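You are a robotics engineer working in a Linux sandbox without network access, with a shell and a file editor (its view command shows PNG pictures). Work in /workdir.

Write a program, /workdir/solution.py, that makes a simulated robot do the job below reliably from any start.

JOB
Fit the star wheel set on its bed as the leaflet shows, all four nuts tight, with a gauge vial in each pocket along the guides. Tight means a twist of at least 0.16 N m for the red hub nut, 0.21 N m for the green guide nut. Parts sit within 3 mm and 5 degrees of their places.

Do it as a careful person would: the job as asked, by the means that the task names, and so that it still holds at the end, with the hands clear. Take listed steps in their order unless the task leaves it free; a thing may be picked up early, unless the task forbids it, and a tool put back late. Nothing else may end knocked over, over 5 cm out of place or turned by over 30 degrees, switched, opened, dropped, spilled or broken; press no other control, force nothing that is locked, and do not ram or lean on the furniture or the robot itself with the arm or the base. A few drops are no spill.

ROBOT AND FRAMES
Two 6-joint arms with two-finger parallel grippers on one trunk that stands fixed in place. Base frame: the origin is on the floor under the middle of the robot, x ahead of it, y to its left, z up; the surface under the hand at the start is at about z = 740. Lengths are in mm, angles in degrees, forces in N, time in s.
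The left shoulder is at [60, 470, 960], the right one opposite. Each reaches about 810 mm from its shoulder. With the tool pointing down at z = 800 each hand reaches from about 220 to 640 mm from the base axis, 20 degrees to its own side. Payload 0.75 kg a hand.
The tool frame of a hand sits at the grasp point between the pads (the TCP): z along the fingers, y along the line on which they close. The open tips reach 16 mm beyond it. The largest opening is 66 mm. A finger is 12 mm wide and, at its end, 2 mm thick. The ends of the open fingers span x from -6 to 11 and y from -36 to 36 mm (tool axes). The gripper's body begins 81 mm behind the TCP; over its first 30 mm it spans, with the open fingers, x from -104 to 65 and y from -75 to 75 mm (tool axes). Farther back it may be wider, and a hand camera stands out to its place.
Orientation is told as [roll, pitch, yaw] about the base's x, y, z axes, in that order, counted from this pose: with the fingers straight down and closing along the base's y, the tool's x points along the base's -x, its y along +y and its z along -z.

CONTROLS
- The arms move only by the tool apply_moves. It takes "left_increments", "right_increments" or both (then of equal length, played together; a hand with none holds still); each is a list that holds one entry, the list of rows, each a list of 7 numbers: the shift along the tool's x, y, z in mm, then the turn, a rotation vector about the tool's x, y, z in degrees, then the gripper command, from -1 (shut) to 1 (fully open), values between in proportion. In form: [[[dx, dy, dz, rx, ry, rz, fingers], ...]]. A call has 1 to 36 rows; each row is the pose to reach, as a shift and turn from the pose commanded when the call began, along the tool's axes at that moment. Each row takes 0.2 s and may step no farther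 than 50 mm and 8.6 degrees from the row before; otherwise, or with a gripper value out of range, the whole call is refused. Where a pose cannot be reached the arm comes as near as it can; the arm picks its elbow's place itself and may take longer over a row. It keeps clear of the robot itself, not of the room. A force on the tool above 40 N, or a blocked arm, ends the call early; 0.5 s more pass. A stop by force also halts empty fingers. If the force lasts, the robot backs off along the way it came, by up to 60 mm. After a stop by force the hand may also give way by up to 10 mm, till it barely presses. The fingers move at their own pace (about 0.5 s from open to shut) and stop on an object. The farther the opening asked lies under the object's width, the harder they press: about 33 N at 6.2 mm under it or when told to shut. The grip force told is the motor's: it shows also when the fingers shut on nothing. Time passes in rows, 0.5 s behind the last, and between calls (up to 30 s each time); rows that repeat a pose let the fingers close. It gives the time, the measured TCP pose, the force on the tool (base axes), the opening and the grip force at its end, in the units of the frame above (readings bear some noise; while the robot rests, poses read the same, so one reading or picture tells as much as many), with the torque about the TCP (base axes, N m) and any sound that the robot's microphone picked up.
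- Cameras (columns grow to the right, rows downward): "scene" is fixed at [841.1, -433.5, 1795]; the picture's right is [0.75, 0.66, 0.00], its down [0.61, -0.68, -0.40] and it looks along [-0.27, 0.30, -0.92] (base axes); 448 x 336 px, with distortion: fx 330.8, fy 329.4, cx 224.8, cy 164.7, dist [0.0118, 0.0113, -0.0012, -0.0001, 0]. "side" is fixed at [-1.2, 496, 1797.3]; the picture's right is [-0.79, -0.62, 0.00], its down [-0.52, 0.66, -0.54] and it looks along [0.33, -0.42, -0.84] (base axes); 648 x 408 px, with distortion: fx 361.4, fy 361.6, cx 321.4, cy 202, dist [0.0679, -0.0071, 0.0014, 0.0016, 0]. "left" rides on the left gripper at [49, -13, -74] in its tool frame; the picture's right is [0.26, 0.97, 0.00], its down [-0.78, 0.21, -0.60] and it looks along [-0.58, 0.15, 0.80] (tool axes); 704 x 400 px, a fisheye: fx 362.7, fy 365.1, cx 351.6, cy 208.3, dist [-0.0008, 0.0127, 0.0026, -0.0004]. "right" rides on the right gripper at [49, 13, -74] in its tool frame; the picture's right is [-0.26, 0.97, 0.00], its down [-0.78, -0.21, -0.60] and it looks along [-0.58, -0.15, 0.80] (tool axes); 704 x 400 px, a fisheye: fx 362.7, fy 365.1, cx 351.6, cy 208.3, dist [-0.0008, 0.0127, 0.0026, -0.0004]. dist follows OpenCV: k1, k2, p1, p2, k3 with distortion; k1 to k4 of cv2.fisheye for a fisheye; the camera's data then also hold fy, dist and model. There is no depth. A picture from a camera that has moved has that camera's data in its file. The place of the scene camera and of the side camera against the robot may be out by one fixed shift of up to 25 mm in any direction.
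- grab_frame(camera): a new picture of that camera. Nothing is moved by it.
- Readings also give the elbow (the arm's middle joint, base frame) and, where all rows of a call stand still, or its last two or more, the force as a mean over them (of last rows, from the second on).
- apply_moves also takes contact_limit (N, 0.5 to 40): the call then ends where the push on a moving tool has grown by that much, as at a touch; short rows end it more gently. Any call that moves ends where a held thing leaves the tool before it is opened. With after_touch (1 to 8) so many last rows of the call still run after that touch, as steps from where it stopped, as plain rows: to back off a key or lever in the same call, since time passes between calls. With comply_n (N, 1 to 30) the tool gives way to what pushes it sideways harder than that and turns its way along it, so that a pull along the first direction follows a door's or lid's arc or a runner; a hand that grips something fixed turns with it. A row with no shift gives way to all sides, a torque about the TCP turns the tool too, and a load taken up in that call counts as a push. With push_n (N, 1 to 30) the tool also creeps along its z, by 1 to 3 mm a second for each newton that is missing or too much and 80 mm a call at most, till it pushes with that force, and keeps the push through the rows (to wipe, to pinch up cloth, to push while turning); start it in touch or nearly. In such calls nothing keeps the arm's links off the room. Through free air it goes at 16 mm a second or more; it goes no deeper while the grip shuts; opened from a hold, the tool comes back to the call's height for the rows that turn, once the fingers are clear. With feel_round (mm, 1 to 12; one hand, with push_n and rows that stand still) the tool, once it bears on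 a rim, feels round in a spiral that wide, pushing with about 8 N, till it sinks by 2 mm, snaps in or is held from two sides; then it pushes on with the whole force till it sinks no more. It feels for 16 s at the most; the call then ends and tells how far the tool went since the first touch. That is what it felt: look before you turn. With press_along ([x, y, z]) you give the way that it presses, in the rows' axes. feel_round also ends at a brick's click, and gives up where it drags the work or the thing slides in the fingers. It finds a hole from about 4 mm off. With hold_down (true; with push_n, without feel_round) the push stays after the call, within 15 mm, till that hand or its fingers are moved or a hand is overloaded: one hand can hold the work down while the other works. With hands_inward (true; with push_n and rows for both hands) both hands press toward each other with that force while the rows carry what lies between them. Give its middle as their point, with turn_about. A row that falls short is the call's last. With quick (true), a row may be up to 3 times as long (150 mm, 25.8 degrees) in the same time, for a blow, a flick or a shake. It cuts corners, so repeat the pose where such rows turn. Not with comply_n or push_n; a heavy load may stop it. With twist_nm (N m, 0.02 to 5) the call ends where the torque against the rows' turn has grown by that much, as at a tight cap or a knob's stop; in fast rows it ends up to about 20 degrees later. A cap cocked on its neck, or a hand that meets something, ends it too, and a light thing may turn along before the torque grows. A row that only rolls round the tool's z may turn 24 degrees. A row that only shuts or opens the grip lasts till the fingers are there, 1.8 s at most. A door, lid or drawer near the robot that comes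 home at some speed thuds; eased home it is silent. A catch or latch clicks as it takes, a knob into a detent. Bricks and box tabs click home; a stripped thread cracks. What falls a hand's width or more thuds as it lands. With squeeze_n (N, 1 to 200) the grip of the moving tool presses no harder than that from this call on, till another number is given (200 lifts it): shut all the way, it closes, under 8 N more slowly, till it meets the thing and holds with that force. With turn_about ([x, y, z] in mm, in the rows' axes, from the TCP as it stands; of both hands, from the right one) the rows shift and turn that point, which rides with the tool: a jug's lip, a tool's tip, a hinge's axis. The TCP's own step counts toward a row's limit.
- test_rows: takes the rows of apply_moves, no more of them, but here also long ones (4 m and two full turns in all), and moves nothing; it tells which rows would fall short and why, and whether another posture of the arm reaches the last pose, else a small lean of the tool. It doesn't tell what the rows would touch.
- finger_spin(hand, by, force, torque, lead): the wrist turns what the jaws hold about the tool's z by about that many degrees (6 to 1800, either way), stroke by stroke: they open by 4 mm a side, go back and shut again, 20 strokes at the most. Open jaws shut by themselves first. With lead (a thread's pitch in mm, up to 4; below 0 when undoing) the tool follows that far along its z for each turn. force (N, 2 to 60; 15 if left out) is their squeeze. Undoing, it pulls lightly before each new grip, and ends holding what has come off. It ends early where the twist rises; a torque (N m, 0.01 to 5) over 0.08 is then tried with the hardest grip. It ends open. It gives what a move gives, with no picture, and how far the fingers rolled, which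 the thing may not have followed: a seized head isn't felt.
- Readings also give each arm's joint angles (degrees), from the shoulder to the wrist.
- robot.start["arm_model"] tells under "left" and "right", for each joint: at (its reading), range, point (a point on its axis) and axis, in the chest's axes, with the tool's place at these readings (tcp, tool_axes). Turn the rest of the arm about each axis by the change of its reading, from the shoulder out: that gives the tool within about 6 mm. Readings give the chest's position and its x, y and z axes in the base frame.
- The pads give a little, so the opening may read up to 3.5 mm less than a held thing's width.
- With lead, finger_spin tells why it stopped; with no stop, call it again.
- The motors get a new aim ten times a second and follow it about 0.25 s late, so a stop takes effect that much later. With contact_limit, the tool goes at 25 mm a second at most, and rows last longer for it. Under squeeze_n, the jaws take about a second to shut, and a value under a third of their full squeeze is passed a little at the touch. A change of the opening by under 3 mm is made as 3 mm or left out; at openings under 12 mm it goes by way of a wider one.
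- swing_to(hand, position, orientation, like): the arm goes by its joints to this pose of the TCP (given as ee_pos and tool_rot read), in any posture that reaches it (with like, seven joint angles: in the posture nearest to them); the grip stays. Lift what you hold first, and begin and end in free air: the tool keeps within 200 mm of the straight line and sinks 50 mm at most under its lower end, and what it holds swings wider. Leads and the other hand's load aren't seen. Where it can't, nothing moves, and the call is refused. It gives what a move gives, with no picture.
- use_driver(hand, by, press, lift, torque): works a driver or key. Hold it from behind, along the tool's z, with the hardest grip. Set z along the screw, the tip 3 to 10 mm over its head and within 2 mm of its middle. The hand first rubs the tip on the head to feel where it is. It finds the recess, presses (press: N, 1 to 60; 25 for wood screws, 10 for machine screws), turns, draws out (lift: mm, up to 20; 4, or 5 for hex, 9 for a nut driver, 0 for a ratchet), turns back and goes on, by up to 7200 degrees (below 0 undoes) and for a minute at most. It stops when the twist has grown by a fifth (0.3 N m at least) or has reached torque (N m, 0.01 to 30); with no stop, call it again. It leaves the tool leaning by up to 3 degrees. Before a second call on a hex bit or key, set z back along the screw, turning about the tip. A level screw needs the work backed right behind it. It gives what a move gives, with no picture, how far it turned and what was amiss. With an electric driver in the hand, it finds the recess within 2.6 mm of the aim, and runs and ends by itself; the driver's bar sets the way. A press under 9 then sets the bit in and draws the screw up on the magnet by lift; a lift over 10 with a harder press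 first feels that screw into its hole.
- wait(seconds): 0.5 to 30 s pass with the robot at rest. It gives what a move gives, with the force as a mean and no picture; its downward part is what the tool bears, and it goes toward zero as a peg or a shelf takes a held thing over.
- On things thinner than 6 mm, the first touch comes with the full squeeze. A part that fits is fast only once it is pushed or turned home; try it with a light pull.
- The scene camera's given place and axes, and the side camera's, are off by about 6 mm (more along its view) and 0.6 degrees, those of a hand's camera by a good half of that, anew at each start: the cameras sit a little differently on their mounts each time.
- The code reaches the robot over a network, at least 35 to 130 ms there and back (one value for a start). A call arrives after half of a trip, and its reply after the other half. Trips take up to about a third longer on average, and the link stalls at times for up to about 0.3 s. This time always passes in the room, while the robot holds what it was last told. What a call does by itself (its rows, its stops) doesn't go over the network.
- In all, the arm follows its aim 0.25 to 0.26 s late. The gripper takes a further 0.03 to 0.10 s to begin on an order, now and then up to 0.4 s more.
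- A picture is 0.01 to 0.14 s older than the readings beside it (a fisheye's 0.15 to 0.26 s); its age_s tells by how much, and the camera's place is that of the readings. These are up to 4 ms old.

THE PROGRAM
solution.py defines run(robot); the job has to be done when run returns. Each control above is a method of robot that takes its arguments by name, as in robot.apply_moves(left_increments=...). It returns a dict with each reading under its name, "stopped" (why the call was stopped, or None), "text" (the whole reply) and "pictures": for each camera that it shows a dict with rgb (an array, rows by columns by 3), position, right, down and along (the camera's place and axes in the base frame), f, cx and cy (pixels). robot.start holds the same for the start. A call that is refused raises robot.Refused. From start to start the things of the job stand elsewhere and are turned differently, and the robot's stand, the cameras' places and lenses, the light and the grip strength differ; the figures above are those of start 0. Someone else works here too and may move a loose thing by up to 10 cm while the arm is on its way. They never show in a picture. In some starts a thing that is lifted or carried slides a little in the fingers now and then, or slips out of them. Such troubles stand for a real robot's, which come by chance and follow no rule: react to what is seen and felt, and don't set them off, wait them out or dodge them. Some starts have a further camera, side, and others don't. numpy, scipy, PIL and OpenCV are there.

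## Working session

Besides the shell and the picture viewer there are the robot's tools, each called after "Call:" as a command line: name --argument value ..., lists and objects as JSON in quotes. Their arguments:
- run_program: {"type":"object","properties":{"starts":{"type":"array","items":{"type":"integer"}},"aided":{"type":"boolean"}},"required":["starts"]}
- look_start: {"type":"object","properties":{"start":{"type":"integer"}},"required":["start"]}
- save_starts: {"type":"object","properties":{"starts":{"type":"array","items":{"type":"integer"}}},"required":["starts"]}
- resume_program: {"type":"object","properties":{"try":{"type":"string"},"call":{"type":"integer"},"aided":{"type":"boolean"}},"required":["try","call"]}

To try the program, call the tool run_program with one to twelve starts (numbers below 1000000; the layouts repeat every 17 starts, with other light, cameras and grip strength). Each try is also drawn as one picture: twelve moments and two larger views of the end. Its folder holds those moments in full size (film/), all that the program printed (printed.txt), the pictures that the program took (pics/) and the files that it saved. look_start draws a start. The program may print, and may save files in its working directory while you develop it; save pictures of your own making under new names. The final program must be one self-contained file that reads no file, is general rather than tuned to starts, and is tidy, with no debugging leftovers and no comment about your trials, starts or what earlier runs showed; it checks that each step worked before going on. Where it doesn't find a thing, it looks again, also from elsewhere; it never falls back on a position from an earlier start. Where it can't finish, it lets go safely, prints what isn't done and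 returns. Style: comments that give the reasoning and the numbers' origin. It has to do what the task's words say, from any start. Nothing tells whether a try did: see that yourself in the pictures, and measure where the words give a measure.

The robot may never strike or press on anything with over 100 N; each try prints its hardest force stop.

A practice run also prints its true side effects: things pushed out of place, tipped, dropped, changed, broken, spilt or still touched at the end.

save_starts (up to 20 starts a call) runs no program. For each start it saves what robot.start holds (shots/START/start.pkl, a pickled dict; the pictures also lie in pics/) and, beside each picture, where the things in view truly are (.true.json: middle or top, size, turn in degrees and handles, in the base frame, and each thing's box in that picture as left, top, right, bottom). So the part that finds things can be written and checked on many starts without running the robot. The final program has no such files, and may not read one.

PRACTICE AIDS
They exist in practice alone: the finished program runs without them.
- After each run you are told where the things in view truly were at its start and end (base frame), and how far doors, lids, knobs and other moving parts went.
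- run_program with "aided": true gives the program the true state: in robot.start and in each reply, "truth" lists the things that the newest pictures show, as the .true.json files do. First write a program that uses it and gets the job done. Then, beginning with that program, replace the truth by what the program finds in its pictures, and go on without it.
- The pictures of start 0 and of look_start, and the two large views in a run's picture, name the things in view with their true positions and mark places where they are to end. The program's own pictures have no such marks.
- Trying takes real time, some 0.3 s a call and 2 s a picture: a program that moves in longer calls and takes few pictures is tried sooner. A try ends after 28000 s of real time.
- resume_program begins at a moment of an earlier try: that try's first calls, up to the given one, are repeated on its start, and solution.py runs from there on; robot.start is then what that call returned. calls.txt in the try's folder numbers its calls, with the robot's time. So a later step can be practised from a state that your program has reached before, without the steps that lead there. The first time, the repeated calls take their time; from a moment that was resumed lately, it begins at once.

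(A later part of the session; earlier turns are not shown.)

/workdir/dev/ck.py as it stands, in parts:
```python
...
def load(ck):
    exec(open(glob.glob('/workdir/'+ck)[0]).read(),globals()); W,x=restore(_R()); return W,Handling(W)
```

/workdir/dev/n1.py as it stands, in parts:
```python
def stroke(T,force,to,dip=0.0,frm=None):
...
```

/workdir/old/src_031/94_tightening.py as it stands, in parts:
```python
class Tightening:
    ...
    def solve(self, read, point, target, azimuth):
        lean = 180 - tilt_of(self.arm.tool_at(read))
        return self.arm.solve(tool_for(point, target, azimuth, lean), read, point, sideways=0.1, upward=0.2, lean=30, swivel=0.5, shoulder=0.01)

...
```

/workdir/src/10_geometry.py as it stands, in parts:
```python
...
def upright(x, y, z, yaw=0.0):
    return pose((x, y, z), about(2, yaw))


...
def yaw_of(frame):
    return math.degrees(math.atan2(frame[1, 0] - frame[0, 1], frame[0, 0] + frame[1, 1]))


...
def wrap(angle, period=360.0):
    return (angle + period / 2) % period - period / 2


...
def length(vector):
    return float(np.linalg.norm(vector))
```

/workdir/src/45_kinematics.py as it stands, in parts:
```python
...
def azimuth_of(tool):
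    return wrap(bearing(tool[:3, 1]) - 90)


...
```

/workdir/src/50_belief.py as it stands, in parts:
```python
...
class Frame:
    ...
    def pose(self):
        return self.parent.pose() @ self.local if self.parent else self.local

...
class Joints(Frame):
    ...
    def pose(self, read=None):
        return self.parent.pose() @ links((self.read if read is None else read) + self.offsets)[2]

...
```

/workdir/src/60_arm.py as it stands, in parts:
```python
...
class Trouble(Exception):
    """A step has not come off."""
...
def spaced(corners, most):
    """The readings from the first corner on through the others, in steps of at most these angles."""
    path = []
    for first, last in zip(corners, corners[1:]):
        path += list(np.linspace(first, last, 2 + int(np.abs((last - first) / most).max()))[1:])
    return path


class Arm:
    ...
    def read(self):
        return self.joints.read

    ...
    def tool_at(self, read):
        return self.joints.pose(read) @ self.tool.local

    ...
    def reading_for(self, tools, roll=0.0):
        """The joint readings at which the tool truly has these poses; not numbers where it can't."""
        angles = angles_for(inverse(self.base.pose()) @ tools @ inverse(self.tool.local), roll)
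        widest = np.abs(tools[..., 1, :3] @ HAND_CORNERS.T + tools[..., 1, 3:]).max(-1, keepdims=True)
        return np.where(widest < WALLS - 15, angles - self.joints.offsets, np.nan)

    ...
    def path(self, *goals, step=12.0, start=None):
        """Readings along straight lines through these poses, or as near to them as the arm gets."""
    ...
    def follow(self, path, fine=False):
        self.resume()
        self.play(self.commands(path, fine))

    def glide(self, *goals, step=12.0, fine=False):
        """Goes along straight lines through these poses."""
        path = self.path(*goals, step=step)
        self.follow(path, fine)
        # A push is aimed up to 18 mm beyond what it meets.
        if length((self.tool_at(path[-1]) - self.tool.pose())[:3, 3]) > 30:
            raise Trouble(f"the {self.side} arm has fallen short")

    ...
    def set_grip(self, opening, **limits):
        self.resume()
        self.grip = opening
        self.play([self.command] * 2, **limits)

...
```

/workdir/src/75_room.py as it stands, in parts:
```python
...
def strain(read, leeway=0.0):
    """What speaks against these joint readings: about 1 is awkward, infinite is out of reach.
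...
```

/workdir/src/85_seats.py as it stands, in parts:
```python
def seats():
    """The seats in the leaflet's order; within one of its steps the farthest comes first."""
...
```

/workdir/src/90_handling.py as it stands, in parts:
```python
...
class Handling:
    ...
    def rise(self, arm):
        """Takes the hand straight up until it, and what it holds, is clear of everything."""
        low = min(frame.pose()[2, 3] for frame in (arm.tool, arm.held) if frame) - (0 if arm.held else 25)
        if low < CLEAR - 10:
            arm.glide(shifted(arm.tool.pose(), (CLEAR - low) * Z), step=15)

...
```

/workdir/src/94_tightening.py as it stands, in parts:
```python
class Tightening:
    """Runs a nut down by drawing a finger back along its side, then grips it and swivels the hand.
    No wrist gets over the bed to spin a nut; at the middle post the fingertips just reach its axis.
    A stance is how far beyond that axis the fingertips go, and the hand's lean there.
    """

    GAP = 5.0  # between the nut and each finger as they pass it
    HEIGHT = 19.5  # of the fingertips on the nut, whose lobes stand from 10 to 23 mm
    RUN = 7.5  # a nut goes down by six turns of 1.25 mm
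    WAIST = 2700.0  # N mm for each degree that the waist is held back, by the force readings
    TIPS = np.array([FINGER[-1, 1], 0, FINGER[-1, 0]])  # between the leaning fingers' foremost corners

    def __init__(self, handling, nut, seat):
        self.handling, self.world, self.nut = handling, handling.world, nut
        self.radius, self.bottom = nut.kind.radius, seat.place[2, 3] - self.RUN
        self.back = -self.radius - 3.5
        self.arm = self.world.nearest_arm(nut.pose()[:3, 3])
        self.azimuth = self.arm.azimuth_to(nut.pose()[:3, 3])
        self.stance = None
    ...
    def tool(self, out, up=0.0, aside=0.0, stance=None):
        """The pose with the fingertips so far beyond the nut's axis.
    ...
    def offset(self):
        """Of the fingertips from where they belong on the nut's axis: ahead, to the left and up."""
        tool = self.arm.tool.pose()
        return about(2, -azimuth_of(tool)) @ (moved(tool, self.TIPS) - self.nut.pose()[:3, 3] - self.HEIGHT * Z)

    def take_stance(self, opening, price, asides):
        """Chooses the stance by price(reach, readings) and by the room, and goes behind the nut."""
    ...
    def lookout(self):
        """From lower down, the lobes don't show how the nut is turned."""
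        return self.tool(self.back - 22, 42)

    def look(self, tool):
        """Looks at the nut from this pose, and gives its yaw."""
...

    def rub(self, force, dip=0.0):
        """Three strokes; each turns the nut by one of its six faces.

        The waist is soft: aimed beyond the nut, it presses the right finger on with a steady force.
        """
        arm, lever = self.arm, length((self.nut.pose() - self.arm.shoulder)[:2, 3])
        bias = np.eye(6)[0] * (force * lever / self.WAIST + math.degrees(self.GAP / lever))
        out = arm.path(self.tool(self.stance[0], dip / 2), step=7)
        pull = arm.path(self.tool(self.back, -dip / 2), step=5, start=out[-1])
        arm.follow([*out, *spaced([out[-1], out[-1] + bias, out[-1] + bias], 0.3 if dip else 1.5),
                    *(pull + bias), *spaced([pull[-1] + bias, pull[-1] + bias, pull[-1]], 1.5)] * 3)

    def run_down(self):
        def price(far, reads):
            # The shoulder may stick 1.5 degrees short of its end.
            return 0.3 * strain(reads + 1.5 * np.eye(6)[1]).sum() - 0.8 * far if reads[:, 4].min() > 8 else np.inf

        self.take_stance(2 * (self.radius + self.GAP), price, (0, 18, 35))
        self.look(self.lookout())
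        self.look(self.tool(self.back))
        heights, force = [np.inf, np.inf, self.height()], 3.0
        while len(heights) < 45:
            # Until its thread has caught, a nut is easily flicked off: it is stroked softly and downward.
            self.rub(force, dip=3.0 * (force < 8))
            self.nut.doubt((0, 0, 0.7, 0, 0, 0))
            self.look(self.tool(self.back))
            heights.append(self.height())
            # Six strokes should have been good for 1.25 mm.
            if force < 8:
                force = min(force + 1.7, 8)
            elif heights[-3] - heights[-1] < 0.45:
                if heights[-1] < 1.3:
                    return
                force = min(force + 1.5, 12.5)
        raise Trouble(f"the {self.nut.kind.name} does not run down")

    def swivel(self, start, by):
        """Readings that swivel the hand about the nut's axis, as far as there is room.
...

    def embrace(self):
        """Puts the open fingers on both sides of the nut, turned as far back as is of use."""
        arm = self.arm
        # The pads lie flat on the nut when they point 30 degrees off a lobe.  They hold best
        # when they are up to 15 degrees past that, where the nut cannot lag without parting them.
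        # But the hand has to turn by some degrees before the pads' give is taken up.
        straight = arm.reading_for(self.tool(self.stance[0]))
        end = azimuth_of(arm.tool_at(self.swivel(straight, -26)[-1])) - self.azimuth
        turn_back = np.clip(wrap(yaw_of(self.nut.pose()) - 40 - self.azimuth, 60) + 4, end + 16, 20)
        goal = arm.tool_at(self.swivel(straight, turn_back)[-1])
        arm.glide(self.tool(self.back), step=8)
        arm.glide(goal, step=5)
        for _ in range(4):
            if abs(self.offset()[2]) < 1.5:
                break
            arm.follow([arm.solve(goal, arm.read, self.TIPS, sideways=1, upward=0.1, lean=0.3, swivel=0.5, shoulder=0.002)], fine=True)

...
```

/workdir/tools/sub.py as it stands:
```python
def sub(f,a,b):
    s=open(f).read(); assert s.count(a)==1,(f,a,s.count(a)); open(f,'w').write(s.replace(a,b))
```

```bash
cd /workdir && for d in runs/045_start*; do echo $d; grep -E "^(MODE|Y0|RUN|TWISTED|HARD)" $d/out.txt | cut -c1-110 | head -5; grep -E "^  L[01]" $d/out.txt | sed -n '1p;$p'; done; echo; grep -E "^  L[01]|^TIGHT|EMB|shut|  end" runs/044_start106/out.txt | cut -c1-100 | head -120
```

```text
runs/045_start1
MODE 0 /workdir/runs/045_start1
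Y0 -94.0 ph 0
RUN 21.0 21.0 ph 21
TWISTED 0.0 0.0 ph 0
HARD 10 [-17.7 45.9 0.5] [10.0 1.0 -3.3] 0.0 0.0 ph 0
  L1 n128 t194 (803.0, -94.0) h 7.5 ye -1 [-39.0 -0.3 46.4] greenN 0.50 n239 x7 [-1.1 -0.8 0.8 -0.1 -0.0 20.8]
  L0 n310 t592 (796.0, -94.0) h -0.0 ye 3 [-18.5 -0.8 -1.2] 
runs/045_start2
MODE 2 /workdir/runs/045_start2
Y0 58.0 ph -28
RUN 17.0 17.0 ph -11
TWISTED 16.0 16.0 ph -12
HARD 10 [-17.2 39.8 -1.1] [10.7 0.9 -2.8] 15.0 15.0 ph -13
  L1 n205 t300 (803.0, 58.0) h 7.7 ye -3 [-39.3 -0.2 43.3] 
  L0 n353 t610 (796.0, 58.0) h -0.0 ye -4 [-20.0 -0.3 -3.0] 
runs/045_start4
MODE 1 /workdir/runs/045_start4
Y0 22.0 ph -4
RUN 22.0 19.0 ph 18
TWISTED 0.0 -3.0 ph -4
HARD 10 [-15.9 41.5 3.7] [-0.8 0.5 -1.8] 0.0 -3.0 ph -4
  L1 n155 t227 (803.0, 22.0) h 7.6 ye 1 [-38.5 -2.0 48.0] 
  L0 n368 t678 (796.0, 22.0) h 0.1 ye -5 [-18.7 0.1 -4.9] 
runs/045_start44
MODE 0 /workdir/runs/045_start44
Y0 -95.0 ph -1
RUN 21.0 21.0 ph 20
TWISTED 0.0 0.0 ph -1
HARD 10 [-17.6 40.7 -1.4] [9.1 -0.0 -3.2] 0.0 0.0 ph -1
  L1 n127 t189 (803.0, -95.0) h 7.7 ye -0 [-39.2 -0.7 44.9] 
  L0 n297 t530 (796.0, -95.0) h 0.2 ye 3 [-18.1 -0.2 0.4] 
runs/045_start50
MODE 1 /workdir/runs/045_start50
Y0 -96.0 ph -1
RUN 17.0 14.0 ph 16
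TWISTED 0.0 -3.0 ph -1
HARD 10 [-16.1 45.4 -1.3] [11.1 0.5 -3.9] 0.0 -3.0 ph -1
  L1 n131 t200 (803.0, -96.0) h 7.5 ye -0 [-39.7 0.5 41.5] 
  L0 n309 t562 (796.0, -96.0) h 0.1 ye 2 [-20.0 0.4 -3.2] 
runs/045_start55
MODE 1 /workdir/runs/045_start55
Y0 25.0 ph -1
RUN 34.0 2.0 ph -27
TWISTED 14.0 -18.0 ph 13
HARD 10 [-15.5 45.0 3.8] [-0.6 0.0 -2.3] 14.0 -18.0 ph 13
  L1 n131 t195 (803.0, 25.0) h 7.5 ye -0 [-39.8 -1.0 46.6] 
  L0 n324 t587 (796.0, 39.0) h -0.1 ye -2 [-16.9 1.9 6.5] 
runs/045_start59
MODE 2 /workdir/runs/045_start59
Y0 -90.0 ph 4
RUN -26.0 -26.0 ph -22
TWISTED -21.0 -21.0 ph -17
HARD 10 [-17.4 44.6 0.0] [11.2 1.3 -3.8] -24.0 -24.0 ph -20
  L1 n137 t206 (803.0, -90.0) h 7.6 ye -1 [-39.7 1.2 44.0] 
  L0 n278 t495 (796.0, -123.0) h -0.1 ye -3 [-19.2 -0.3 -2.5] 
runs/045_start60
MODE 1 /workdir/runs/045_start60
runs/045_start7
MODE 2 /workdir/runs/045_start7
Y0 117.0 ph -28
RUN 21.0 21.0 ph -7
TWISTED 20.0 20.0 ph -8
HARD 10 [-15.6 44.7 3.5] [-3.0 -0.6 -2.8] 20.0 20.0 ph -8
  L1 n130 t193 (803.0, 117.0) h 7.6 ye -2 [-40.7 -0.2 38.8] 
  L0 n285 t518 (796.0, 117.0) h 0.1 ye -1 [-19.3 -0.2 -5.5] 

TIGHT n545 green nut left stance (-5, 62) [-35.3 67.8 41.2 4.1 9.4 -0.9] (803.0, 23.0)
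  L1 n548 t757 (803.0, 23.0) h 7.6 ye 0 [-40.1 2.1 46.6] 
  L0 n551 t760 (803.0, 23.0) h 7.7 ye -1 [-18.2 -0.4 -0.1] 
  L0 n556 t775 (803.0, -7.0) h 7.6 ye 29 [-17.8 0.4 0.9] 
  L0 n561 t790 (803.0, -48.0) h 7.2 ye -4 [-20.6 0.3 -3.5] 
  L0 n566 t808 (803.0, -138.0) h 7.0 ye -10 [-17.7 0.4 -1.2] 
  L0 n571 t821 (802.0, 76.0) h 6.6 ye 4 [-15.7 1.0 2.3] 
  L0 n576 t834 (802.0, -109.0) h 5.8 ye -3 [-20.6 -0.9 -5.3] 
  L0 n581 t848 (801.0, 85.0) h 5.3 ye 3 [-18.1 -1.7 -1.9] 
  L0 n586 t861 (801.0, -98.0) h 4.8 ye 3 [-21.4 0.2 -7.0] 
  L0 n591 t875 (800.0, 74.0) h 4.1 ye 5 [-18.1 0.7 2.7] 
  L0 n596 t888 (799.0, -103.0) h 3.5 ye 10 [-17.2 -0.8 1.6] 
  L0 n601 t900 (799.0, 66.0) h 2.4 ye 1 [-19.3 0.0 -1.9] greenN 0.59 n298 x4 [1.0 -0.0 -0.9 -0.0 0.1
  L0 n606 t914 (798.0, -101.0) h 1.9 ye 1 [-19.6 0.2 -4.4] 
  L0 n611 t928 (797.0, 77.0) h 1.5 ye 2 [-17.3 -0.1 4.0] 
  L0 n616 t940 (797.0, -110.0) h 0.6 ye -2 [-18.8 -0.3 -4.1] 
  L0 n621 t952 (796.0, 79.0) h 0.2 ye 2 [-17.8 -0.6 -2.3] 
  L0 n626 t965 (796.0, 28.0) h -0.1 ye 7 [-19.3 0.4 -3.0] 
  L0 n631 t978 (796.0, 25.0) h 0.0 ye 7 [-18.8 -0.9 -4.2] 
TIGHT n632 green nut left stance (1, 63) [-35.3 70.3 38.1 4.2 9.1 -0.9] (796.0, 25.0)
  L1 n635 t984 (796.0, 25.0) h 0.1 ye -1 [-39.6 0.5 43.4] 
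  EMB [0.6 1.2 -0.8] a2 ph-3 y25 w34.6 f-7 q70.3,20,9
     shut [0.9 0.3 -0.4] a2 ph-3 y25 w25.0 f-5 q70.3,21,9
     end [0.6 0.1 -0.4] a-4 ph-2 y20 w24.8 f-5 q70.3,-35,8
  L1 n644 t998 (796.0, 19.0) h 0.1 ye 2 [-38.5 1.1 44.4] 
  EMB [-0.4 1.3 0.1] a2 ph-9 y19 w34.7 f-7 q69.8,23,8
     shut [0.0 0.6 0.1] a2 ph-9 y19 w25.4 f-17 q70.0,23,8
     end [-0.1 0.1 0.0] a-4 ph-2 y19 w24.8 f-6 q69.9,-39,7
  L1 n653 t1012 (796.0, 19.0) h 0.2 ye 0 [-39.3 -0.1 43.6] 
  EMB [0.3 1.0 -0.9] a2 ph-9 y19 w34.8 f-7 q70.1,20,8
     shut [0.9 0.7 -0.7] a2 ph-9 y19 w25.4 f-19 q70.3,23,8
     end [0.5 0.1 -0.3] a-4 ph-2 y19 w25.0 f-4 q70.2,-38,7
  L1 n662 t1027 (796.0, 19.0) h 0.2 ye 1 [-39.3 0.0 44.3] 
  EMB [1.1 1.3 1.4] a2 ph-9 y19 w34.8 f-5 q70.1,24,8
     shut [1.6 0.5 1.1] a2 ph-9 y19 w25.9 f-9 q70.4,23,8
     end [1.5 -0.3 1.1] a-5 ph-3 y18 w25.0 f-3 q70.3,-43,8
  L1 n671 t1042 (796.0, 18.0) h 0.2 ye -0 [-40.1 -0.3 44.6] 
TIGHT n712 green nut left stance (12, 36) [-33.4 49.2 63.7 2.9 31.5 0.1] (803.0, 28.0)
  L1 n715 t1094 (803.0, 28.0) h 7.6 ye -2 [-40.2 0.4 43.9] 
  L0 n718 t1098 (803.0, 28.0) h 7.6 ye 1 [-16.6 -0.4 -0.9] 
  L0 n723 t1113 (803.0, -120.0) h 7.1 ye -0 [-17.8 -0.0 2.7] 
  L0 n728 t1131 (802.0, 52.0) h 6.5 ye -0 [-19.1 0.9 0.1] greenN 0.56 n289 x8 [-0.7 -0.6 0.1 -0.0 0.
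  L0 n733 t1149 (802.0, -145.0) h 5.8 ye 0 [-19.1 0.4 1.0] 
  L0 n738 t1164 (801.0, 26.0) h 5.1 ye 0 [-16.9 0.4 -0.7] 
  L0 n743 t1178 (800.0, -153.0) h 4.6 ye -0 [-18.2 0.4 1.4] 
  L0 n748 t1193 (800.0, 26.0) h 4.0 ye -0 [-16.8 -1.8 1.0] 
  L0 n753 t1208 (799.0, -162.0) h 3.3 ye 1 [-17.1 -0.4 1.5] 
  L0 n758 t1222 (798.0, -37.0) h 2.6 ye 1 [-17.7 0.6 -0.2] 
  L0 n763 t1237 (798.0, 143.0) h 1.9 ye 1 [-18.3 -0.2 0.2] 
  L0 n768 t1252 (797.0, -41.0) h 1.3 ye 1 [-18.3 0.1 2.0] 
  L0 n773 t1267 (796.0, 141.0) h 0.6 ye 0 [-16.1 -0.2 3.2] 
  L0 n778 t1282 (796.0, 25.0) h 0.2 ye -1 [-19.9 -1.0 -1.5] 
  L0 n783 t1297 (796.0, 22.0) h 0.2 ye -0 [-17.7 -0.5 -1.3] 
TIGHT n784 green nut left stance (9, 36) [-33.4 49.3 64.8 2.9 30.3 0.2] (796.0, 22.0)
  L1 n787 t1302 (796.0, 22.0) h 0.3 ye 1 [-41.1 1.0 43.3] 
  EMB [9.6 1.3 0.7] a-10 ph4 y22 w34.8 f-4 q49.2,-12,30
     shut [10.3 0.2 0.0] a-10 ph4 y22 w25.4 f-5 q49.4,-12,30
     end [11.3 0.4 2.3] a-29 ph10 y8 w26.3 f-5 q49.7,-62,29
  L1 n796 t1321 (796.0, 7.0) h 0.3 ye -0 [-41.1 -0.5 42.9] 
  EMB [9.5 -0.5 0.5] a20 ph20 y7 w34.2 f-7 q49.4,37,30
     shut [10.0 -0.3 0.5] a20 ph19 y7 w28.1 f-7 q49.5,38,30
     end [11.6 -0.3 -1.0] a-6 ph-15 y7 w27.3 f9 q49.7,-5,30
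  L1 n805 t1339 (796.0, 7.0) h 0.3 ye 0 [-41.1 1.4 43.3] 
  EMB [9.4 0.2 0.5] a20 ph20 y7 w34.2 f-4 q49.3,38,29
     shut [9.9 -0.0 0.9] a20 ph19 y7 w27.9 f-4 q49.4,38,30
     end [11.8 -0.4 0.1] a-6 ph-16 y6 w27.2 f8 q49.7,-6,30
  L1 n814 t1356 (796.0, 6.0) h 0.3 ye 1 [-41.9 -0.5 44.1] 
TIGHT n861 green nut right stance (12, 36) [36.1 58.1 45.9 0.9 41.1 2.8] (803.0, -46.0)
  L1 n864 t1429 (803.0, -46.0) h 7.7 ye 1 [-41.5 -1.8 41.3] 
  L0 n867 t1433 (803.0, -46.0) h 7.7 ye 2 [-18.5 -0.1 -1.5] 
  L0 n872 t1449 (803.0, -168.0) h 7.3 ye 2 [-17.3 1.4 -0.6] 
  L0 n877 t1466 (802.0, 0.0) h 6.8 ye 1 [-17.7 0.7 -1.3] 
  L0 n882 t1484 (802.0, 167.0) h 6.1 ye 1 [-19.3 0.2 -1.1] 
  L0 n887 t1499 (801.0, -29.0) h 5.3 ye -2 [-19.4 0.8 -2.4] 
  L0 n892 t1514 (800.0, 150.0) h 4.7 ye -1 [-16.7 0.4 0.4] 
  L0 n897 t1529 (800.0, -32.0) h 4.1 ye -0 [-19.5 -0.6 -0.1] 
  L0 n902 t1544 (799.0, 149.0) h 3.5 ye -2 [-20.3 -0.3 -0.5] 
  L0 n907 t1559 (798.0, -87.0) h 2.6 ye -0 [-17.1 0.4 0.9] 
  L0 n912 t1574 (798.0, 92.0) h 2.1 ye 0 [-17.3 1.2 -0.9] 
  L0 n917 t1588 (797.0, -88.0) h 1.4 ye -2 [-16.7 0.1 1.8] 
  L0 n922 t1603 (796.0, 90.0) h 0.8 ye 0 [-17.3 -0.5 0.6] 
  L0 n927 t1618 (796.0, -42.0) h 0.3 ye 2 [-18.1 0.1 0.3] 
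  L0 n932 t1633 (796.0, -47.0) h 0.3 ye 1 [-17.4 0.4 -0.6] 
  L0 n937 t1648 (796.0, -50.0) h 0.3 ye 1 [-16.9 -0.7 -0.8] 
TIGHT n938 green nut right stance (9, 41) [36.1 54.8 56.0 1.1 29.4 2.7] (796.0, -50.0)
  L1 n941 t1653 (796.0, -50.0) h 0.4 ye 2 [-41.0 0.9 43.1] 
  EMB [9.3 0.9 -0.0] a20 ph14 y-50 w34.8 f-5 q55.0,44,28
     shut [9.4 -0.0 0.1] a20 ph13 y-50 w27.2 f-6 q55.2,45,29
     end [9.4 0.1 -1.1] a-5 ph18 y-70 w27.9 f4 q55.2,-9,29
  L1 n950 t1672 (796.0, -70.0) h 0.4 ye 0 [-40.3 0.4 41.9] greenN 0.50 n240 x1 [0.4 -1.7 1.5 -0.0 -0
  EMB [9.5 -0.5 -0.8] a8 ph6 y-70 w33.9 f-7 q55.0,15,29
     shut [10.1 0.1 -0.2] a8 ph6 y-70 w25.7 f-11 q55.0,15,29
     end [12.7 0.4 1.2] a-17 ph24 y-76 w27.8 f12 q55.3,-39,27
  L1 n959 t1689 (796.0, -76.0) h 0.4 ye 0 [-40.8 -0.4 41.3] 
  EMB [9.4 0.3 -0.3] a2 ph6 y-76 w34.8 f-6 q55.0,4,29
     shut [9.8 0.3 -0.5] a2 ph6 y-76 w25.6 f-9 q55.1,4,29
     end [12.9 0.3 2.6] a-21 ph28 y-77 w27.9 f17 q55.3,-64,27
  L1 n968 t1708 (796.0, -77.0) h 0.4 ye -1 [-41.9 -1.2 42.2] 
  EMB [9.8 -1.2 -0.1] a-0 ph7 y-77 w34.8 f-6 q55.1,0,29
     shut [10.6 0.3 0.2] a-0 ph7 y-77 w25.7 f-9 q55.1,1,29
     end [13.1 0.6 3.6] a-22 ph27 y-78 w27.8 f11 q55.3,-65,27
  L1 n977 t1726 (796.0, -78.0) h 0.4 ye 1 [-40.7 0.4 41.7] 
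TIGHT n1021 red nut left stance (12, 40) [-39.4 59.4 43.0 2.9 37.9 0.3] (816.0, -99.0)
  L1 n1024 t1781 (816.0, -99.0) h 7.7 ye -0 [-47.7 -0.3 41.3] 
  L0 n1027 t1784 (816.0, -99.0) h 7.8 ye -1 [-22.9 0.3 -0.7] 
  L0 n1032 t1801 (816.0, 123.0) h 7.5 ye -0 [-24.1 -1.0 0.9] 
  L0 n1038 t1820 (815.0, -74.0) h 6.8 ye 0 [-26.3 -1.2 -2.8] 
  L0 n1044 t1841 (814.0, 90.0) h 6.2 ye -0 [-26.2 0.2 1.2] 
  L0 n1049 t1858 (814.0, -98.0) h 5.5 ye 0 [-26.1 -0.7 1.4] 
  L0 n1054 t1875 (813.0, 82.0) h 4.9 ye -0 [-23.3 -0.9 1.6] 
  L0 n1059 t1892 (812.0, -97.0) h 4.3 ye -0 [-23.1 0.5 -1.1] 
  L0 n1064 t1908 (812.0, 84.0) h 3.7 ye -1 [-23.9 -1.3 1.0] 
  L0 n1069 t1924 (811.0, -97.0) h 3.1 ye -0 [-25.2 0.1 0.7] 
  L0 n1074 t1942 (810.0, 82.0) h 2.4 ye 1 [-25.0 -1.0 0.6] 
  L0 n1079 t1959 (810.0, -96.0) h 1.9 ye -0 [-26.1 -0.5 0.6] 
  L0 n1084 t1976 (809.0, 84.0) h 1.2 ye 0 [-23.9 -0.7 2.3] 
  L0 n1089 t1992 (809.0, -77.0) h 0.7 ye -1 [-24.0 -0.9 0.2] 
  L0 n1094 t2009 (808.0, -99.0) h 0.6 ye 1 [-25.4 0.1 0.5] 
  L0 n1099 t2026 (808.0, -99.0) h 0.6 ye 0 [-25.9 -0.9 -0.4] 
TIGHT n1100 red nut left stance (9, 37) [-39.4 61.5 38.7 2.8 43.2 0.3] (808.0, -99.0)
```

```bash
cd /workdir && for s in 2 7 59; do grep -E "^(HARD|TROUBLE|  STOP|TIGHT )" runs/045_start$s/out.txt | cut -c1-150; done; cat src/75_room.py; cat dev/ck.py; grep -n "def rise" -A22 src/90_handling.py; grep -n "def clear_for" -A16 src/90_handling.py
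```

```text
TIGHT n202 green nut left stance (3, 61) [-33.8 67.7 40.3 -1.8 9.0 -4.6] (803.0, 58.0)
TIGHT n206 green nut left stance (3, 61) [-33.8 67.7 40.4 -1.7 9.0 -4.8] (803.0, 58.0)
TIGHT n283 green nut left stance (1, 55) [-33.8 70.2 32.8 -2.3 20.1 -4.2] (796.0, 75.0)
TIGHT n323 green nut left stance (3, 60) [-33.8 68.8 38.8 -1.9 10.4 -4.6] (796.0, 74.0)
HARD 10 [-17.2 39.8 -1.1] [10.7 0.9 -2.8] 15.0 15.0 ph -13
HARD 14 [-16.8 58.5 -1.1] [10.7 1.0 -2.7] 12.0 12.0 ph -16
HARD 18 [-15.6 72.7 -2.9] [7.6 -0.0 -2.4] 8.0 8.0 ph -20
HARD 22 [-13.2 88.4 -1.2] [11.1 1.5 -2.7] 3.0 3.0 ph -25
HARD 26 [-11.0 104.2 -0.8] [10.2 1.5 -2.8] 0.0 0.0 ph -28
HARD 26 [-12.1 104.2 -2.7] [5.9 1.5 -3.3] 0.0 0.0 ph -28
  STOP 354 stopped in row 16 (left hand): the arm was blocked (hand on something outside); the commanded pose is now the measured one
TROUBLE 354 the left arm was stopped: stopped in row 16 (left hand): the arm was blocked (hand on something outside); the commanded pose is now the me
TIGHT n127 green nut left stance (-8, 61) [-33.6 67.6 40.6 -2.5 12.3 0.3] (803.0, 117.0)
TIGHT n131 green nut left stance (-7, 61) [-33.6 67.8 39.9 -2.3 12.7 0.2] (803.0, 117.0)
TIGHT n223 green nut left stance (-1, 63) [-33.6 70.2 38.0 -3.1 10.1 0.9] (796.0, 138.0)
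TIGHT n255 green nut left stance (-6, 61) [-33.6 68.8 39.6 -2.6 11.9 0.4] (796.0, 137.0)
HARD 10 [-15.6 44.7 3.5] [-3.0 -0.6 -2.8] 20.0 20.0 ph -8
HARD 14 [-14.9 61.5 4.2] [-0.0 -0.9 -2.0] 15.0 15.0 ph -13
HARD 18 [-12.2 77.2 7.3] [0.3 -1.0 -3.1] 8.0 8.0 ph -20
HARD 22 [-11.0 93.8 4.8] [0.3 1.2 -2.3] 5.0 5.0 ph -23
HARD 26 [-9.2 111.3 3.0] [-1.1 -0.2 -2.7] 2.0 2.0 ph -26
HARD 26 [-8.9 109.7 3.7] [-1.4 -0.2 -3.2] 0.0 0.0 ph -28
  STOP 286 stopped in row 14 (left hand): the arm was blocked (hand on something outside); the commanded pose is now the measured one
TROUBLE 286 the left arm was stopped: stopped in row 14 (left hand): the arm was blocked (hand on something outside); the commanded pose is now the me
TIGHT n134 green nut left stance (0, 61) [-34.3 67.7 40.2 -1.2 9.6 0.2] (803.0, -90.0)
TIGHT n138 green nut left stance (0, 60) [-34.3 67.9 39.0 -1.3 11.5 0.3] (803.0, -90.0)
TIGHT n215 green nut left stance (1, 57) [-34.3 70.3 33.8 -1.5 17.3 0.4] (796.0, -116.0)
TIGHT n248 green nut left stance (1, 61) [-34.3 68.8 39.5 -1.2 9.2 0.2] (796.0, -111.0)
HARD 10 [-17.4 44.6 0.0] [11.2 1.3 -3.8] -24.0 -24.0 ph -20
HARD 14 [-16.4 62.8 -0.2] [12.1 1.4 -2.8] -30.0 -30.0 ph -26
HARD 18 [-13.9 78.6 -0.3] [10.1 1.5 -3.7] -33.0 -33.0 ph -29
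HARD 22 [-13.5 93.9 -0.5] [10.8 2.7 -2.6] -33.0 -33.0 ph -29
HARD 26 [-10.7 108.9 -0.1] [12.2 3.4 -3.5] -33.0 -33.0 ph -29
HARD 26 [-11.4 108.7 -0.9] [9.5 1.3 -3.0] -33.0 -33.0 ph -29
  STOP 279 stopped in row 15 (left hand): the arm was blocked (hand on something outside); the commanded pose is now the measured one
TROUBLE 279 the left arm was stopped: stopped in row 15 (left hand): the arm was blocked (hand on something outside); the commanded pose is now the me


# ---------------------------------------------------------------------------------------------
# Whether an arm has the reach, and its hand the room, for a pose.
# ---------------------------------------------------------------------------------------------

def strain(read, leeway=0.0):
    """What speaks against these joint readings: about 1 is awkward, infinite is out of reach.

    With leeway the shoulder may fall short by that angle, which costs 2 mm of reach a degree.
    """
    waist, shoulder, elbow, forearm, bend, roll = np.moveaxis(read, -1, 0)
    out = UPPER_ARM[0] * np.cos(np.radians(shoulder)) + UPPER_ARM[2] * np.sin(np.radians(shoulder)) + FOREARM * np.sin(np.radians(shoulder + elbow))
    # The arm is straight at an elbow of 11 degrees and the wrist at a bend of 0: neither steers
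    # well there.  Nearer than 230 mm to the waist's axis the hand comes close to the arm's foot,
    # and with the waist turned by 77 degrees the arm meets the trunk.
    possible = ((shoulder < FARTHEST[1] + leeway) & (elbow > 15) & (np.abs(bend) > 4) & (bend > -98) & (bend < 118)
                & (np.abs(forearm) < 160) & (np.abs(roll) < 160) & (out > 230) & (np.abs(waist) < 72))
    cost = (np.clip((shoulder - 62) / 6, 0, None) ** 2 + np.clip((30 - elbow) / 12, 0, None) ** 2
            + np.clip((20 - np.abs(bend)) / 12, 0, None) ** 2 + np.clip((np.abs(waist) - 62) / 8, 0, None) ** 2
            + (forearm / 110) ** 2 + (roll / 150) ** 2)
    return np.where(possible, cost, np.inf)


def crust(low, high, spacing):
    """Points on the faces of a box."""
    lines = [np.linspace(a, b, math.ceil((b - a) / spacing) + 1) for a, b in zip(low, high)]
    points = np.stack(np.meshgrid(*lines), -1).reshape(-1, 3)
    return points[((points == low) | (points == high)).any(1)]


def hand_cloud(arm, opening):
    """Points on the hand, in the tool's frame, and how far each is to keep from other things."""
    fingers = []
    for side in (-1, 1):
        rings = finger_rings(opening, side)
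        for first, last in zip(rings, rings[1:]):
            for ring in np.linspace(last, first, math.ceil((last[0, 2] - first[0, 2]) / 4), endpoint=False):
                fingers += [np.linspace(a, b, math.ceil(length(b - a) / 4), endpoint=False) for a, b in zip(ring, np.roll(ring, 1, 0))]
    fingers = np.vstack(fingers)
    camera = moved(arm.camera.local, crust((-8, -8, -15), (8, 8, 0), 4))
    body = np.vstack([crust((-35, -75, -115), (32, 75, -81), 8), crust((-104, -25, -130), (-35, 25, -81), 12),
                      crust((-33, -35, -230), (33, 35, -115), 12)])
    # The tips are steered by sight to a millimetre; the rest is known less well.
    return (np.vstack([fingers, camera, body]),
            np.r_[np.interp(fingers[:, 2], (-60, 5), (2.5, 0.8)), np.full(len(camera), 2.5), np.full(len(body), 4.0)])


class Clutter:
    """What stands in the way: the table, the things given, and the leaflet behind the bed."""

    FAR = 30.0  # greater distances are of no interest

    def __init__(self, things):
        self.things = [(thing.kind, inverse(thing.pose())) for thing in things]

    def distance(self, points, more=(), table=True):
        """How far each point is from the nearest obstacle; more holds further kinds and poses."""
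        distance = points[:, 2] - TABLE if table else np.full(len(points), self.FAR)
        for kind, back in self.things + [(kind, inverse(place)) for kind, place in more]:
            local = moved(back, points)
            if kind.name == "bed":
                x, y, z = (points - inverse(back)[:3, 3]).T
                distance = np.minimum(distance, np.max([175 - x, np.abs(y) - 235, z - 330], 0))
            near = (local[:, 2] < kind.height + self.FAR) & (np.hypot(local[:, 0], local[:, 1]) < kind.radius + self.FAR)
            if near.any():
                distance[near] = np.minimum(distance[near], kind.shape.distance(local[near]))
        return distance

    def crowding(self, cloud, tools, more=()):
        """What speaks against the hand at these poses: 0 with room to spare, infinite without."""
        points, margins = cloud
        room = np.inf
        for tool in tools:
            placed = moved(tool, points)
            low = placed[:, 2] < TABLE + 105  # the tallest thing is the red nut on the shaft
            if low.any():
                room = min(room, (self.distance(placed[low], more) / margins[low]).min())
            if room < 1:
                return np.inf
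        return 1.5 * max(0.0, 2.5 - room) ** 2
import os,sys,glob
_src=open('/workdir/solution.py').read(); os.chdir('/tmp'); exec(compile(_src,'solution.py','exec'))
class _R: start={}; Refused=Exception
def load(ck):
    exec(open(glob.glob('/workdir/'+ck)[0]).read(),globals()); W,x=restore(_R()); return W,Handling(W)
146:    def rise(self, arm):
147-        """Takes the hand straight up until it, and what it holds, is clear of everything."""
148-        low = min(frame.pose()[2, 3] for frame in (arm.tool, arm.held) if frame) - (0 if arm.held else 25)
149-        if low < CLEAR - 10:
150-            arm.glide(shifted(arm.tool.pose(), (CLEAR - low) * Z), step=15)
151-
152-    def let_go(self, arm, parent, place, sigma):
153-        part, arm.held = arm.held, None
154-        self.world.enter(part, parent, place, sigma)
155-        arm.set_grip(part.kind.width + GAPE)
156-        self.rise(arm)
157-
158-    def set_down(self, arm, aim):
159-        """Leaves the held part on the table; aim gives the tool's pose there, but for its height."""
160-        part = arm.held
161-
162-        def goal(height):
163-            lowest = moved(aim() @ part.local, part.shape.edges[:, :3])[:, 2].min()
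164-            return shifted(aim(), (TABLE + height - lowest) * Z)
165-
166-        self.go_over(arm, goal(0), pose(TABLE * Z))
167-        self.see_held(arm, 1.0)
168-        arm.glide(goal(12), step=15)
43:    def clear_for(self, arm):
44-        for other in self.world.arms:
45-            if other is not arm:
46-                self.park(other)
47-
48-    def go_over(self, arm, tool, place):
49-        self.clear_for(arm)
50-        self.travel(arm, over(tool, place), arm.reading_for(tool)[3])
51-
52-    def lookout(self, arm, point, distance, lean=20, swivel=0.0):
53-        """The pose that points the camera at a point, leaning no more than it takes to get there."""
54-        tools, prices = [], []
55-        for more, beyond in product(range(0, 58 - lean, 6), (0, 30, 60, 100, -30, -60, -100)):
56-            away = max(distance, (CLEAR + 25 - point[2]) / heading(lean + more)[0])
57-            azimuth = arm.azimuth_to(point)
58-            # This far ahead of the fingers' line lies the middle of what they leave of the picture.
59-            tools.append(tool_for((33 - 0.3 * away, 0, away), point + beyond * heading(azimuth), azimuth + swivel, lean + more))
```

```bash
cd /workdir && ls runs/044_start*/ck_on8* runs/044_start*/ck_s9_* ; ls runs/044_start*/ck_on9*; cat tools/build.py
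```

```text
runs/044_start103/ck_on8_561.txt
runs/044_start105/ck_on8_510.txt
runs/044_start105/ck_s9_621.txt
runs/044_start106/ck_on8_543.txt
runs/044_start106/ck_s9_672.txt
runs/044_start107/ck_on8_519.txt
runs/044_start107/ck_s9_629.txt
runs/044_start108/ck_on8_521.txt
runs/044_start108/ck_s9_650.txt
runs/044_start111/ck_on8_547.txt
runs/044_start111/ck_s9_654.txt
runs/044_start112/ck_on8_573.txt
runs/044_start112/ck_s9_694.txt
runs/044_start114/ck_on8_568.txt
runs/044_start114/ck_s9_683.txt
runs/044_start115/ck_on8_491.txt
runs/044_start115/ck_s9_615.txt
runs/044_start116/ck_on8_582.txt
runs/044_start116/ck_s9_692.txt
runs/044_start117/ck_on8_674.txt
runs/044_start117/ck_s9_789.txt
runs/044_start118/ck_on8_560.txt
runs/044_start118/ck_s9_675.txt
runs/044_start105/ck_on9_660.txt
runs/044_start106/ck_on9_710.txt
runs/044_start107/ck_on9_664.txt
runs/044_start108/ck_on9_687.txt
runs/044_start111/ck_on9_693.txt
runs/044_start112/ck_on9_731.txt
runs/044_start114/ck_on9_717.txt
runs/044_start115/ck_on9_653.txt
runs/044_start116/ck_on9_730.txt
runs/044_start117/ck_on9_825.txt
runs/044_start118/ck_on9_709.txt
import sys,glob
# build.py [dev files...]: src/*.py followed by the given files -> solution.py
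open('/workdir/solution.py','w').write(''.join(open(f).read() for f in sorted(glob.glob('/workdir/src/[0-9]*.py'))+sys.argv[1:]))
```

```bash
cd /workdir && cp src/94_tightening.py old/94_tightening_044.py && python tools/build.py dev/h.py && cat > /tmp/rg.py <<'E'
exec(open('/workdir/dev/ck.py').read())
import time
for s in sys.argv[1:]:
  for k in (8,9,10,11):
    try: W,H=load(f'runs/044_start{s}/ck_on{k}_*')
    except Exception as e: continue
    seat=seats()[k]; nut=[t for t in W.things if t.seat and t.seat.name==seat.name][0]
    nut.local=nut.local@pose((0,0,-7.3))
    T=Tightening(H,nut,seat); H.travel=lambda *a:None; H.clear_for=lambda a:None; T.arm.set_grip=lambda o:setattr(T.arm,'opening',o)
    def price(far, reads):
            return (0.1 * strain(reads).sum() - 0.3 * min(reads[0, 4], 28) - 0.15 * min(far, 8) - 1.2 * min(far, 1)
                    if reads[:, 4].min() > 8 and far <= 9 else np.inf)
    T.take_stance(2*T.radius+5,price,(0,)); arm=T.arm
    def rng():
        st=arm.reading_for(T.tool(T.stance[0])); e=[T.swivel(st,by)[-1] for by in (-35,35)]
        return T.stance,'bend %.0f'%st[4],[(round(azimuth_of(arm.tool_at(x))-T.azimuth),round(x[3])) for x in e]
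    out=[rng()]; s0=T.stance
    if s0[1]==36:
        T.stance=(s0[0],28); out.append(rng())
    if k==8:
        try: T.take_stance(2*T.radius+5,price,range(0,120,17)); out.append(T.stance)
        except Trouble as e: out.append(e)
    print(s,k,*out)
E
for s in 103 105 106 107 108 111 114 116; do python /tmp/rg.py $s & done | sort; wait
```

```text
103 8 ((-4, 60), 'bend 16', [(-6, -34), (2, 10)]) (-5, 59)
105 10 ((9, 36), 'bend 26', [(-24, -62), (25, 61)]) ((9, 28), 'bend 41', [(-35, -45), (35, 40)])
105 11 ((9, 36), 'bend 36', [(-31, -63), (29, 65)]) ((9, 28), 'bend 53', [(-35, -29), (35, 35)])
105 8 ((8, 48), 'bend 29', [(-21, -63), (20, 62)]) (8, 48)
105 9 ((9, 36), 'bend 24', [(-22, -63), (21, 63)]) ((9, 28), 'bend 38', [(-35, -55), (35, 61)])
106 10 ((9, 36), 'bend 39', [(-32, -63), (32, 64)]) ((9, 28), 'bend 60', [(-35, -27), (35, 29)])
106 11 ((9, 37), 'bend 43', [(-34, -62), (33, 63)])
106 8 ((0, 63), 'bend 9', [(-5, -43), (2, 26)]) (0, 63)
106 9 ((9, 36), 'bend 30', [(-30, -60), (25, 62)]) ((9, 28), 'bend 46', [(-35, -34), (35, 41)])
107 10 ((9, 36), 'bend 29', [(-29, -60), (25, 65)]) ((9, 28), 'bend 45', [(-35, -38), (35, 43)])
107 11 ((9, 36), 'bend 31', [(-31, -62), (27, 62)]) ((9, 28), 'bend 47', [(-35, -33), (35, 36)])
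107 8 ((8, 45), 'bend 29', [(-24, -64), (22, 60)]) (8, 45)
107 9 ((9, 36), 'bend 20', [(-20, -63), (20, 62)]) ((9, 28), 'bend 34', [(-34, -55), (34, 58)])
108 10 ((9, 36), 'bend 36', [(-32, -60), (29, 62)]) ((9, 28), 'bend 54', [(-35, -26), (35, 33)])
108 11 ((9, 37), 'bend 45', [(-33, -64), (34, 62)])
108 8 ((-2, 62), 'bend 12', [(-5, -48), (2, 13)]) (-2, 62)
108 9 ((9, 36), 'bend 32', [(-26, -64), (30, 60)]) ((9, 28), 'bend 48', [(-35, -42), (35, 33)])
111 10 ((9, 36), 'bend 39', [(-31, -62), (33, 60)]) ((9, 28), 'bend 60', [(-35, -31), (35, 24)])
111 11 ((8, 41), 'bend 30', [(-25, -63), (28, 66)])
111 8 ((1, 57), 'bend 17', [(-11, -49), (4, 13)]) (1, 57)
111 9 ((9, 36), 'bend 27', [(-25, -63), (30, 62)]) ((9, 28), 'bend 42', [(-35, -42), (35, 39)])
114 10 ((9, 36), 'bend 39', [(-31, -63), (33, 61)]) ((9, 28), 'bend 60', [(-35, -31), (35, 25)])
114 11 ((9, 42), 'bend 29', [(-24, -65), (24, 63)])
114 8 ((1, 58), 'bend 16', [(-11, -65), (3, 8)]) (1, 58)
114 9 ((9, 36), 'bend 28', [(-25, -62), (30, 60)]) ((9, 28), 'bend 43', [(-35, -43), (35, 36)])
116 10 ((9, 36), 'bend 25', [(-24, -62), (24, 61)]) ((9, 28), 'bend 40', [(-35, -44), (35, 42)])
116 11 ((9, 36), 'bend 34', [(-31, -62), (28, 61)]) ((9, 28), 'bend 51', [(-35, -32), (35, 35)])
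116 8 ((8, 47), 'bend 29', [(-21, -62), (19, 55)]) (8, 47)
116 9 ((9, 36), 'bend 22', [(-21, -62), (20, 65)]) ((9, 28), 'bend 37', [(-34, -55), (34, 58)])
```

```bash
cd /workdir && PYTHONPATH=tools python - <<'E'
from sub import sub
f='src/94_tightening.py'
s=open(f).read()
a=s.index('    def rub(self'); b=s.index('    def run_down')
s=s[:a]+'''    def stroke(self, start, force, dip=0.0):
        """From these readings on: those that press the right finger on, and those that draw it back.

        The waist is soft: aimed beyond the nut, it presses the finger on with a steady force.
        """
        arm, lever = self.arm, length((self.nut.pose() - self.arm.shoulder)[:2, 3])
        bias = np.eye(6)[0] * (force * lever / self.WAIST + math.degrees(self.GAP / lever))
        pull = arm.path(self.tool(self.back, -dip), step=5 if force < self.HARD else 2, start=start)
        return (spaced([start, start + bias, start + bias], 0.3 if dip else 1.5),
                [*(pull + bias), *spaced([pull[-1] + bias, pull[-1] + bias, pull[-1]], 1.5)])

    def rub(self, force, dip):
        """Three strokes; each turns the nut by one of its six faces."""
        out = self.arm.path(self.tool(self.stance[0], dip), step=7)
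        press, pull = self.stroke(out[-1], force, dip)
        self.arm.follow((out + press + pull) * 3)

'''+s[b:]
s=s.replace("self.rub(force, dip=3.0 * (force < 8))","self.rub(force, dip=1.5 * (force < 8))")
a=s.index('    def embrace(self'); 
s=s[:a]+'''    def embrace(self, goal):
        """Puts the open fingers on both sides of the nut; other joints make up for a shoulder that sticks."""
        arm = self.arm
        arm.glide(self.tool(self.back), step=8)
        arm.glide(goal, step=5)
        for _ in range(4):
            if abs(self.offset()[2]) < 1.5:
                break
            arm.follow([arm.solve(goal, arm.read, self.TIPS, sideways=1, upward=0.1, lean=0.3, swivel=0.5, shoulder=0.002)], fine=True)

    def turn_of(self, tool):
        return wrap(azimuth_of(tool) - self.azimuth)

    def twist(self):
        """Grips the nut and swivels the hand.  Tells whether that was with full strength.

        The pads lie flat on the nut when they point 30 degrees off a lobe.  Short of that they
        squeeze it backward.  From 7 to 21 degrees past it they give over 0.4 N m, since the nut
        cannot lag without parting them.
        """
        arm, opening, sound = self.arm, self.arm.grip, False
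        straight = arm.reading_for(self.tool(self.stance[0]))
        least, most = (self.turn_of(arm.tool_at(self.swivel(straight, by)[-1])) for by in (-28, 26))
        flat = (yaw_of(self.nut.pose()) - 30 - self.azimuth - least - 9) % 60 + least + 9
        # The hand has to turn by some degrees before the pads' give is taken up.
        if most - least < 25 or flat > most + 30:
            raise Trouble(f"the hand has no room to twist the {self.nut.kind.name}")
        self.embrace(arm.tool_at(self.swivel(straight, np.clip(flat - 5, least + 16, most))[-1]))
        ahead, _, up = self.offset()
        if ahead > -3 and abs(up) < 3:
            # A deep grip does not need the full squeeze.
            arm.set_grip(0, squeeze_n=200 if ahead < 4 else 320 / self.radius)
            start = self.turn_of(arm.tool.pose())
            if arm.opening > self.nut.kind.width - 1.2:
                arm.follow(self.swivel(arm.read, -26))
            end = self.turn_of(arm.tool.pose())
            sound = arm.opening > self.nut.kind.width - 1.2 and start - end > 10 and flat - start < 21 and flat - end > 7
            self.nut.local = self.nut.local @ upright(0, 0, 0, (end - start) / 2)
            arm.set_grip(opening)
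        arm.glide(self.tool(self.back), step=6)
        return sound

    def wrench(self):
        """One slow, hard stroke.  Tells whether the finger bore on the nut's side."""
        self.embrace(self.tool(self.stance[0]))
        press, pull = self.stroke(self.arm.read, self.HARD)
        self.arm.follow(press)
        _, aside, up = self.offset()
        self.arm.follow(pull)
        return aside < 30 and abs(up) < 5

    def withstands(self, attempt, count):
        """Repeats an attempt on the nut until so many in a row have left it standing."""
        mark, stood = self.look(self.lookout()), 0
        for _ in range(10 + 2 * count):
            stood += attempt()
            yaw = self.look(self.lookout())
            # A sighting may be off by 2 degrees.
            if abs(wrap(yaw - mark, 60)) > 3:
                mark, stood = yaw, 0
            if stood == count:
                return
        raise Trouble(f"the {self.nut.kind.name} does not get tight")

    def tighten(self):
        """Over its last 25 degrees a nut takes up to 0.3 N m, and then it stands fast."""
        def price(far, reads):
            # The wrist's bend gives the swivel its range.
            return (0.1 * strain(reads).sum() - 0.3 * min(reads[0, 4], 28) - 0.15 * min(far, 8) - 1.2 * min(far, 1)
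                    if reads[:, 4].min() > 8 and far <= 9 else np.inf)

        try:
            self.take_stance(2 * self.radius + 5, price, (0,))
            self.withstands(self.twist, 2)
        except Trouble:
            # Off the nut, the finger swings on by 4 mm a newton.  A stroke that turns the nut
            # by a whole face does not show in its yaw, but the nut has less than a turn to go.
            self.take_stance(2 * (self.radius + self.GAP), price, range(0, 120, 17))
            self.withstands(self.wrench, 6)

    def run(self):
        self.run_down()
        self.tighten()
        self.handling.rise(self.arm)
'''
s=s.replace('''    TIPS = np''','''    HARD = 26.0  # N on a lever of 11 mm make 0.29 N m; with 30 N the arm counts as blocked
    TIPS = np''')
open(f,'w').write(s)
E
grep -n "def observe_turned" -A16 src/70_world.py; cat dev/p.py
```

```text
139:    def observe_turned(self, arm, view, thing, least=0.5):
140-        """Tries the turns that are easily mistaken: a nut's lobes, a wheel's hole and a guide's ends show little."""
141-        if thing.kind.name == "guide":
142-            changes = [upright(0, 0, 0, yaw) for yaw in range(-60, 61, 12)]
143-            return self.observe_anew(arm, view, thing, least, 0.78, changes, (1, 1, 0, 0, 0, 4))
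144-        yaws = {60: (0, 20, -20), 90: (0, 45)}.get(thing.kind.period, (0,))
145-        thing.doubt((0, 0, 0, 0, 0, 8 * (thing.kind.period == 60)))
146-        return self.observe(arm, view, thing, least, [upright(0, 0, 0, yaw) for yaw in yaws])
147-
148-    def find_fingers(self, arm, view):
149-        """Sets the camera's mount right by the fingertips in a picture."""
150-        return self.observe(arm, view, arm.tool, 0.8, shape=Fingers(arm.opening))
TO=4
```

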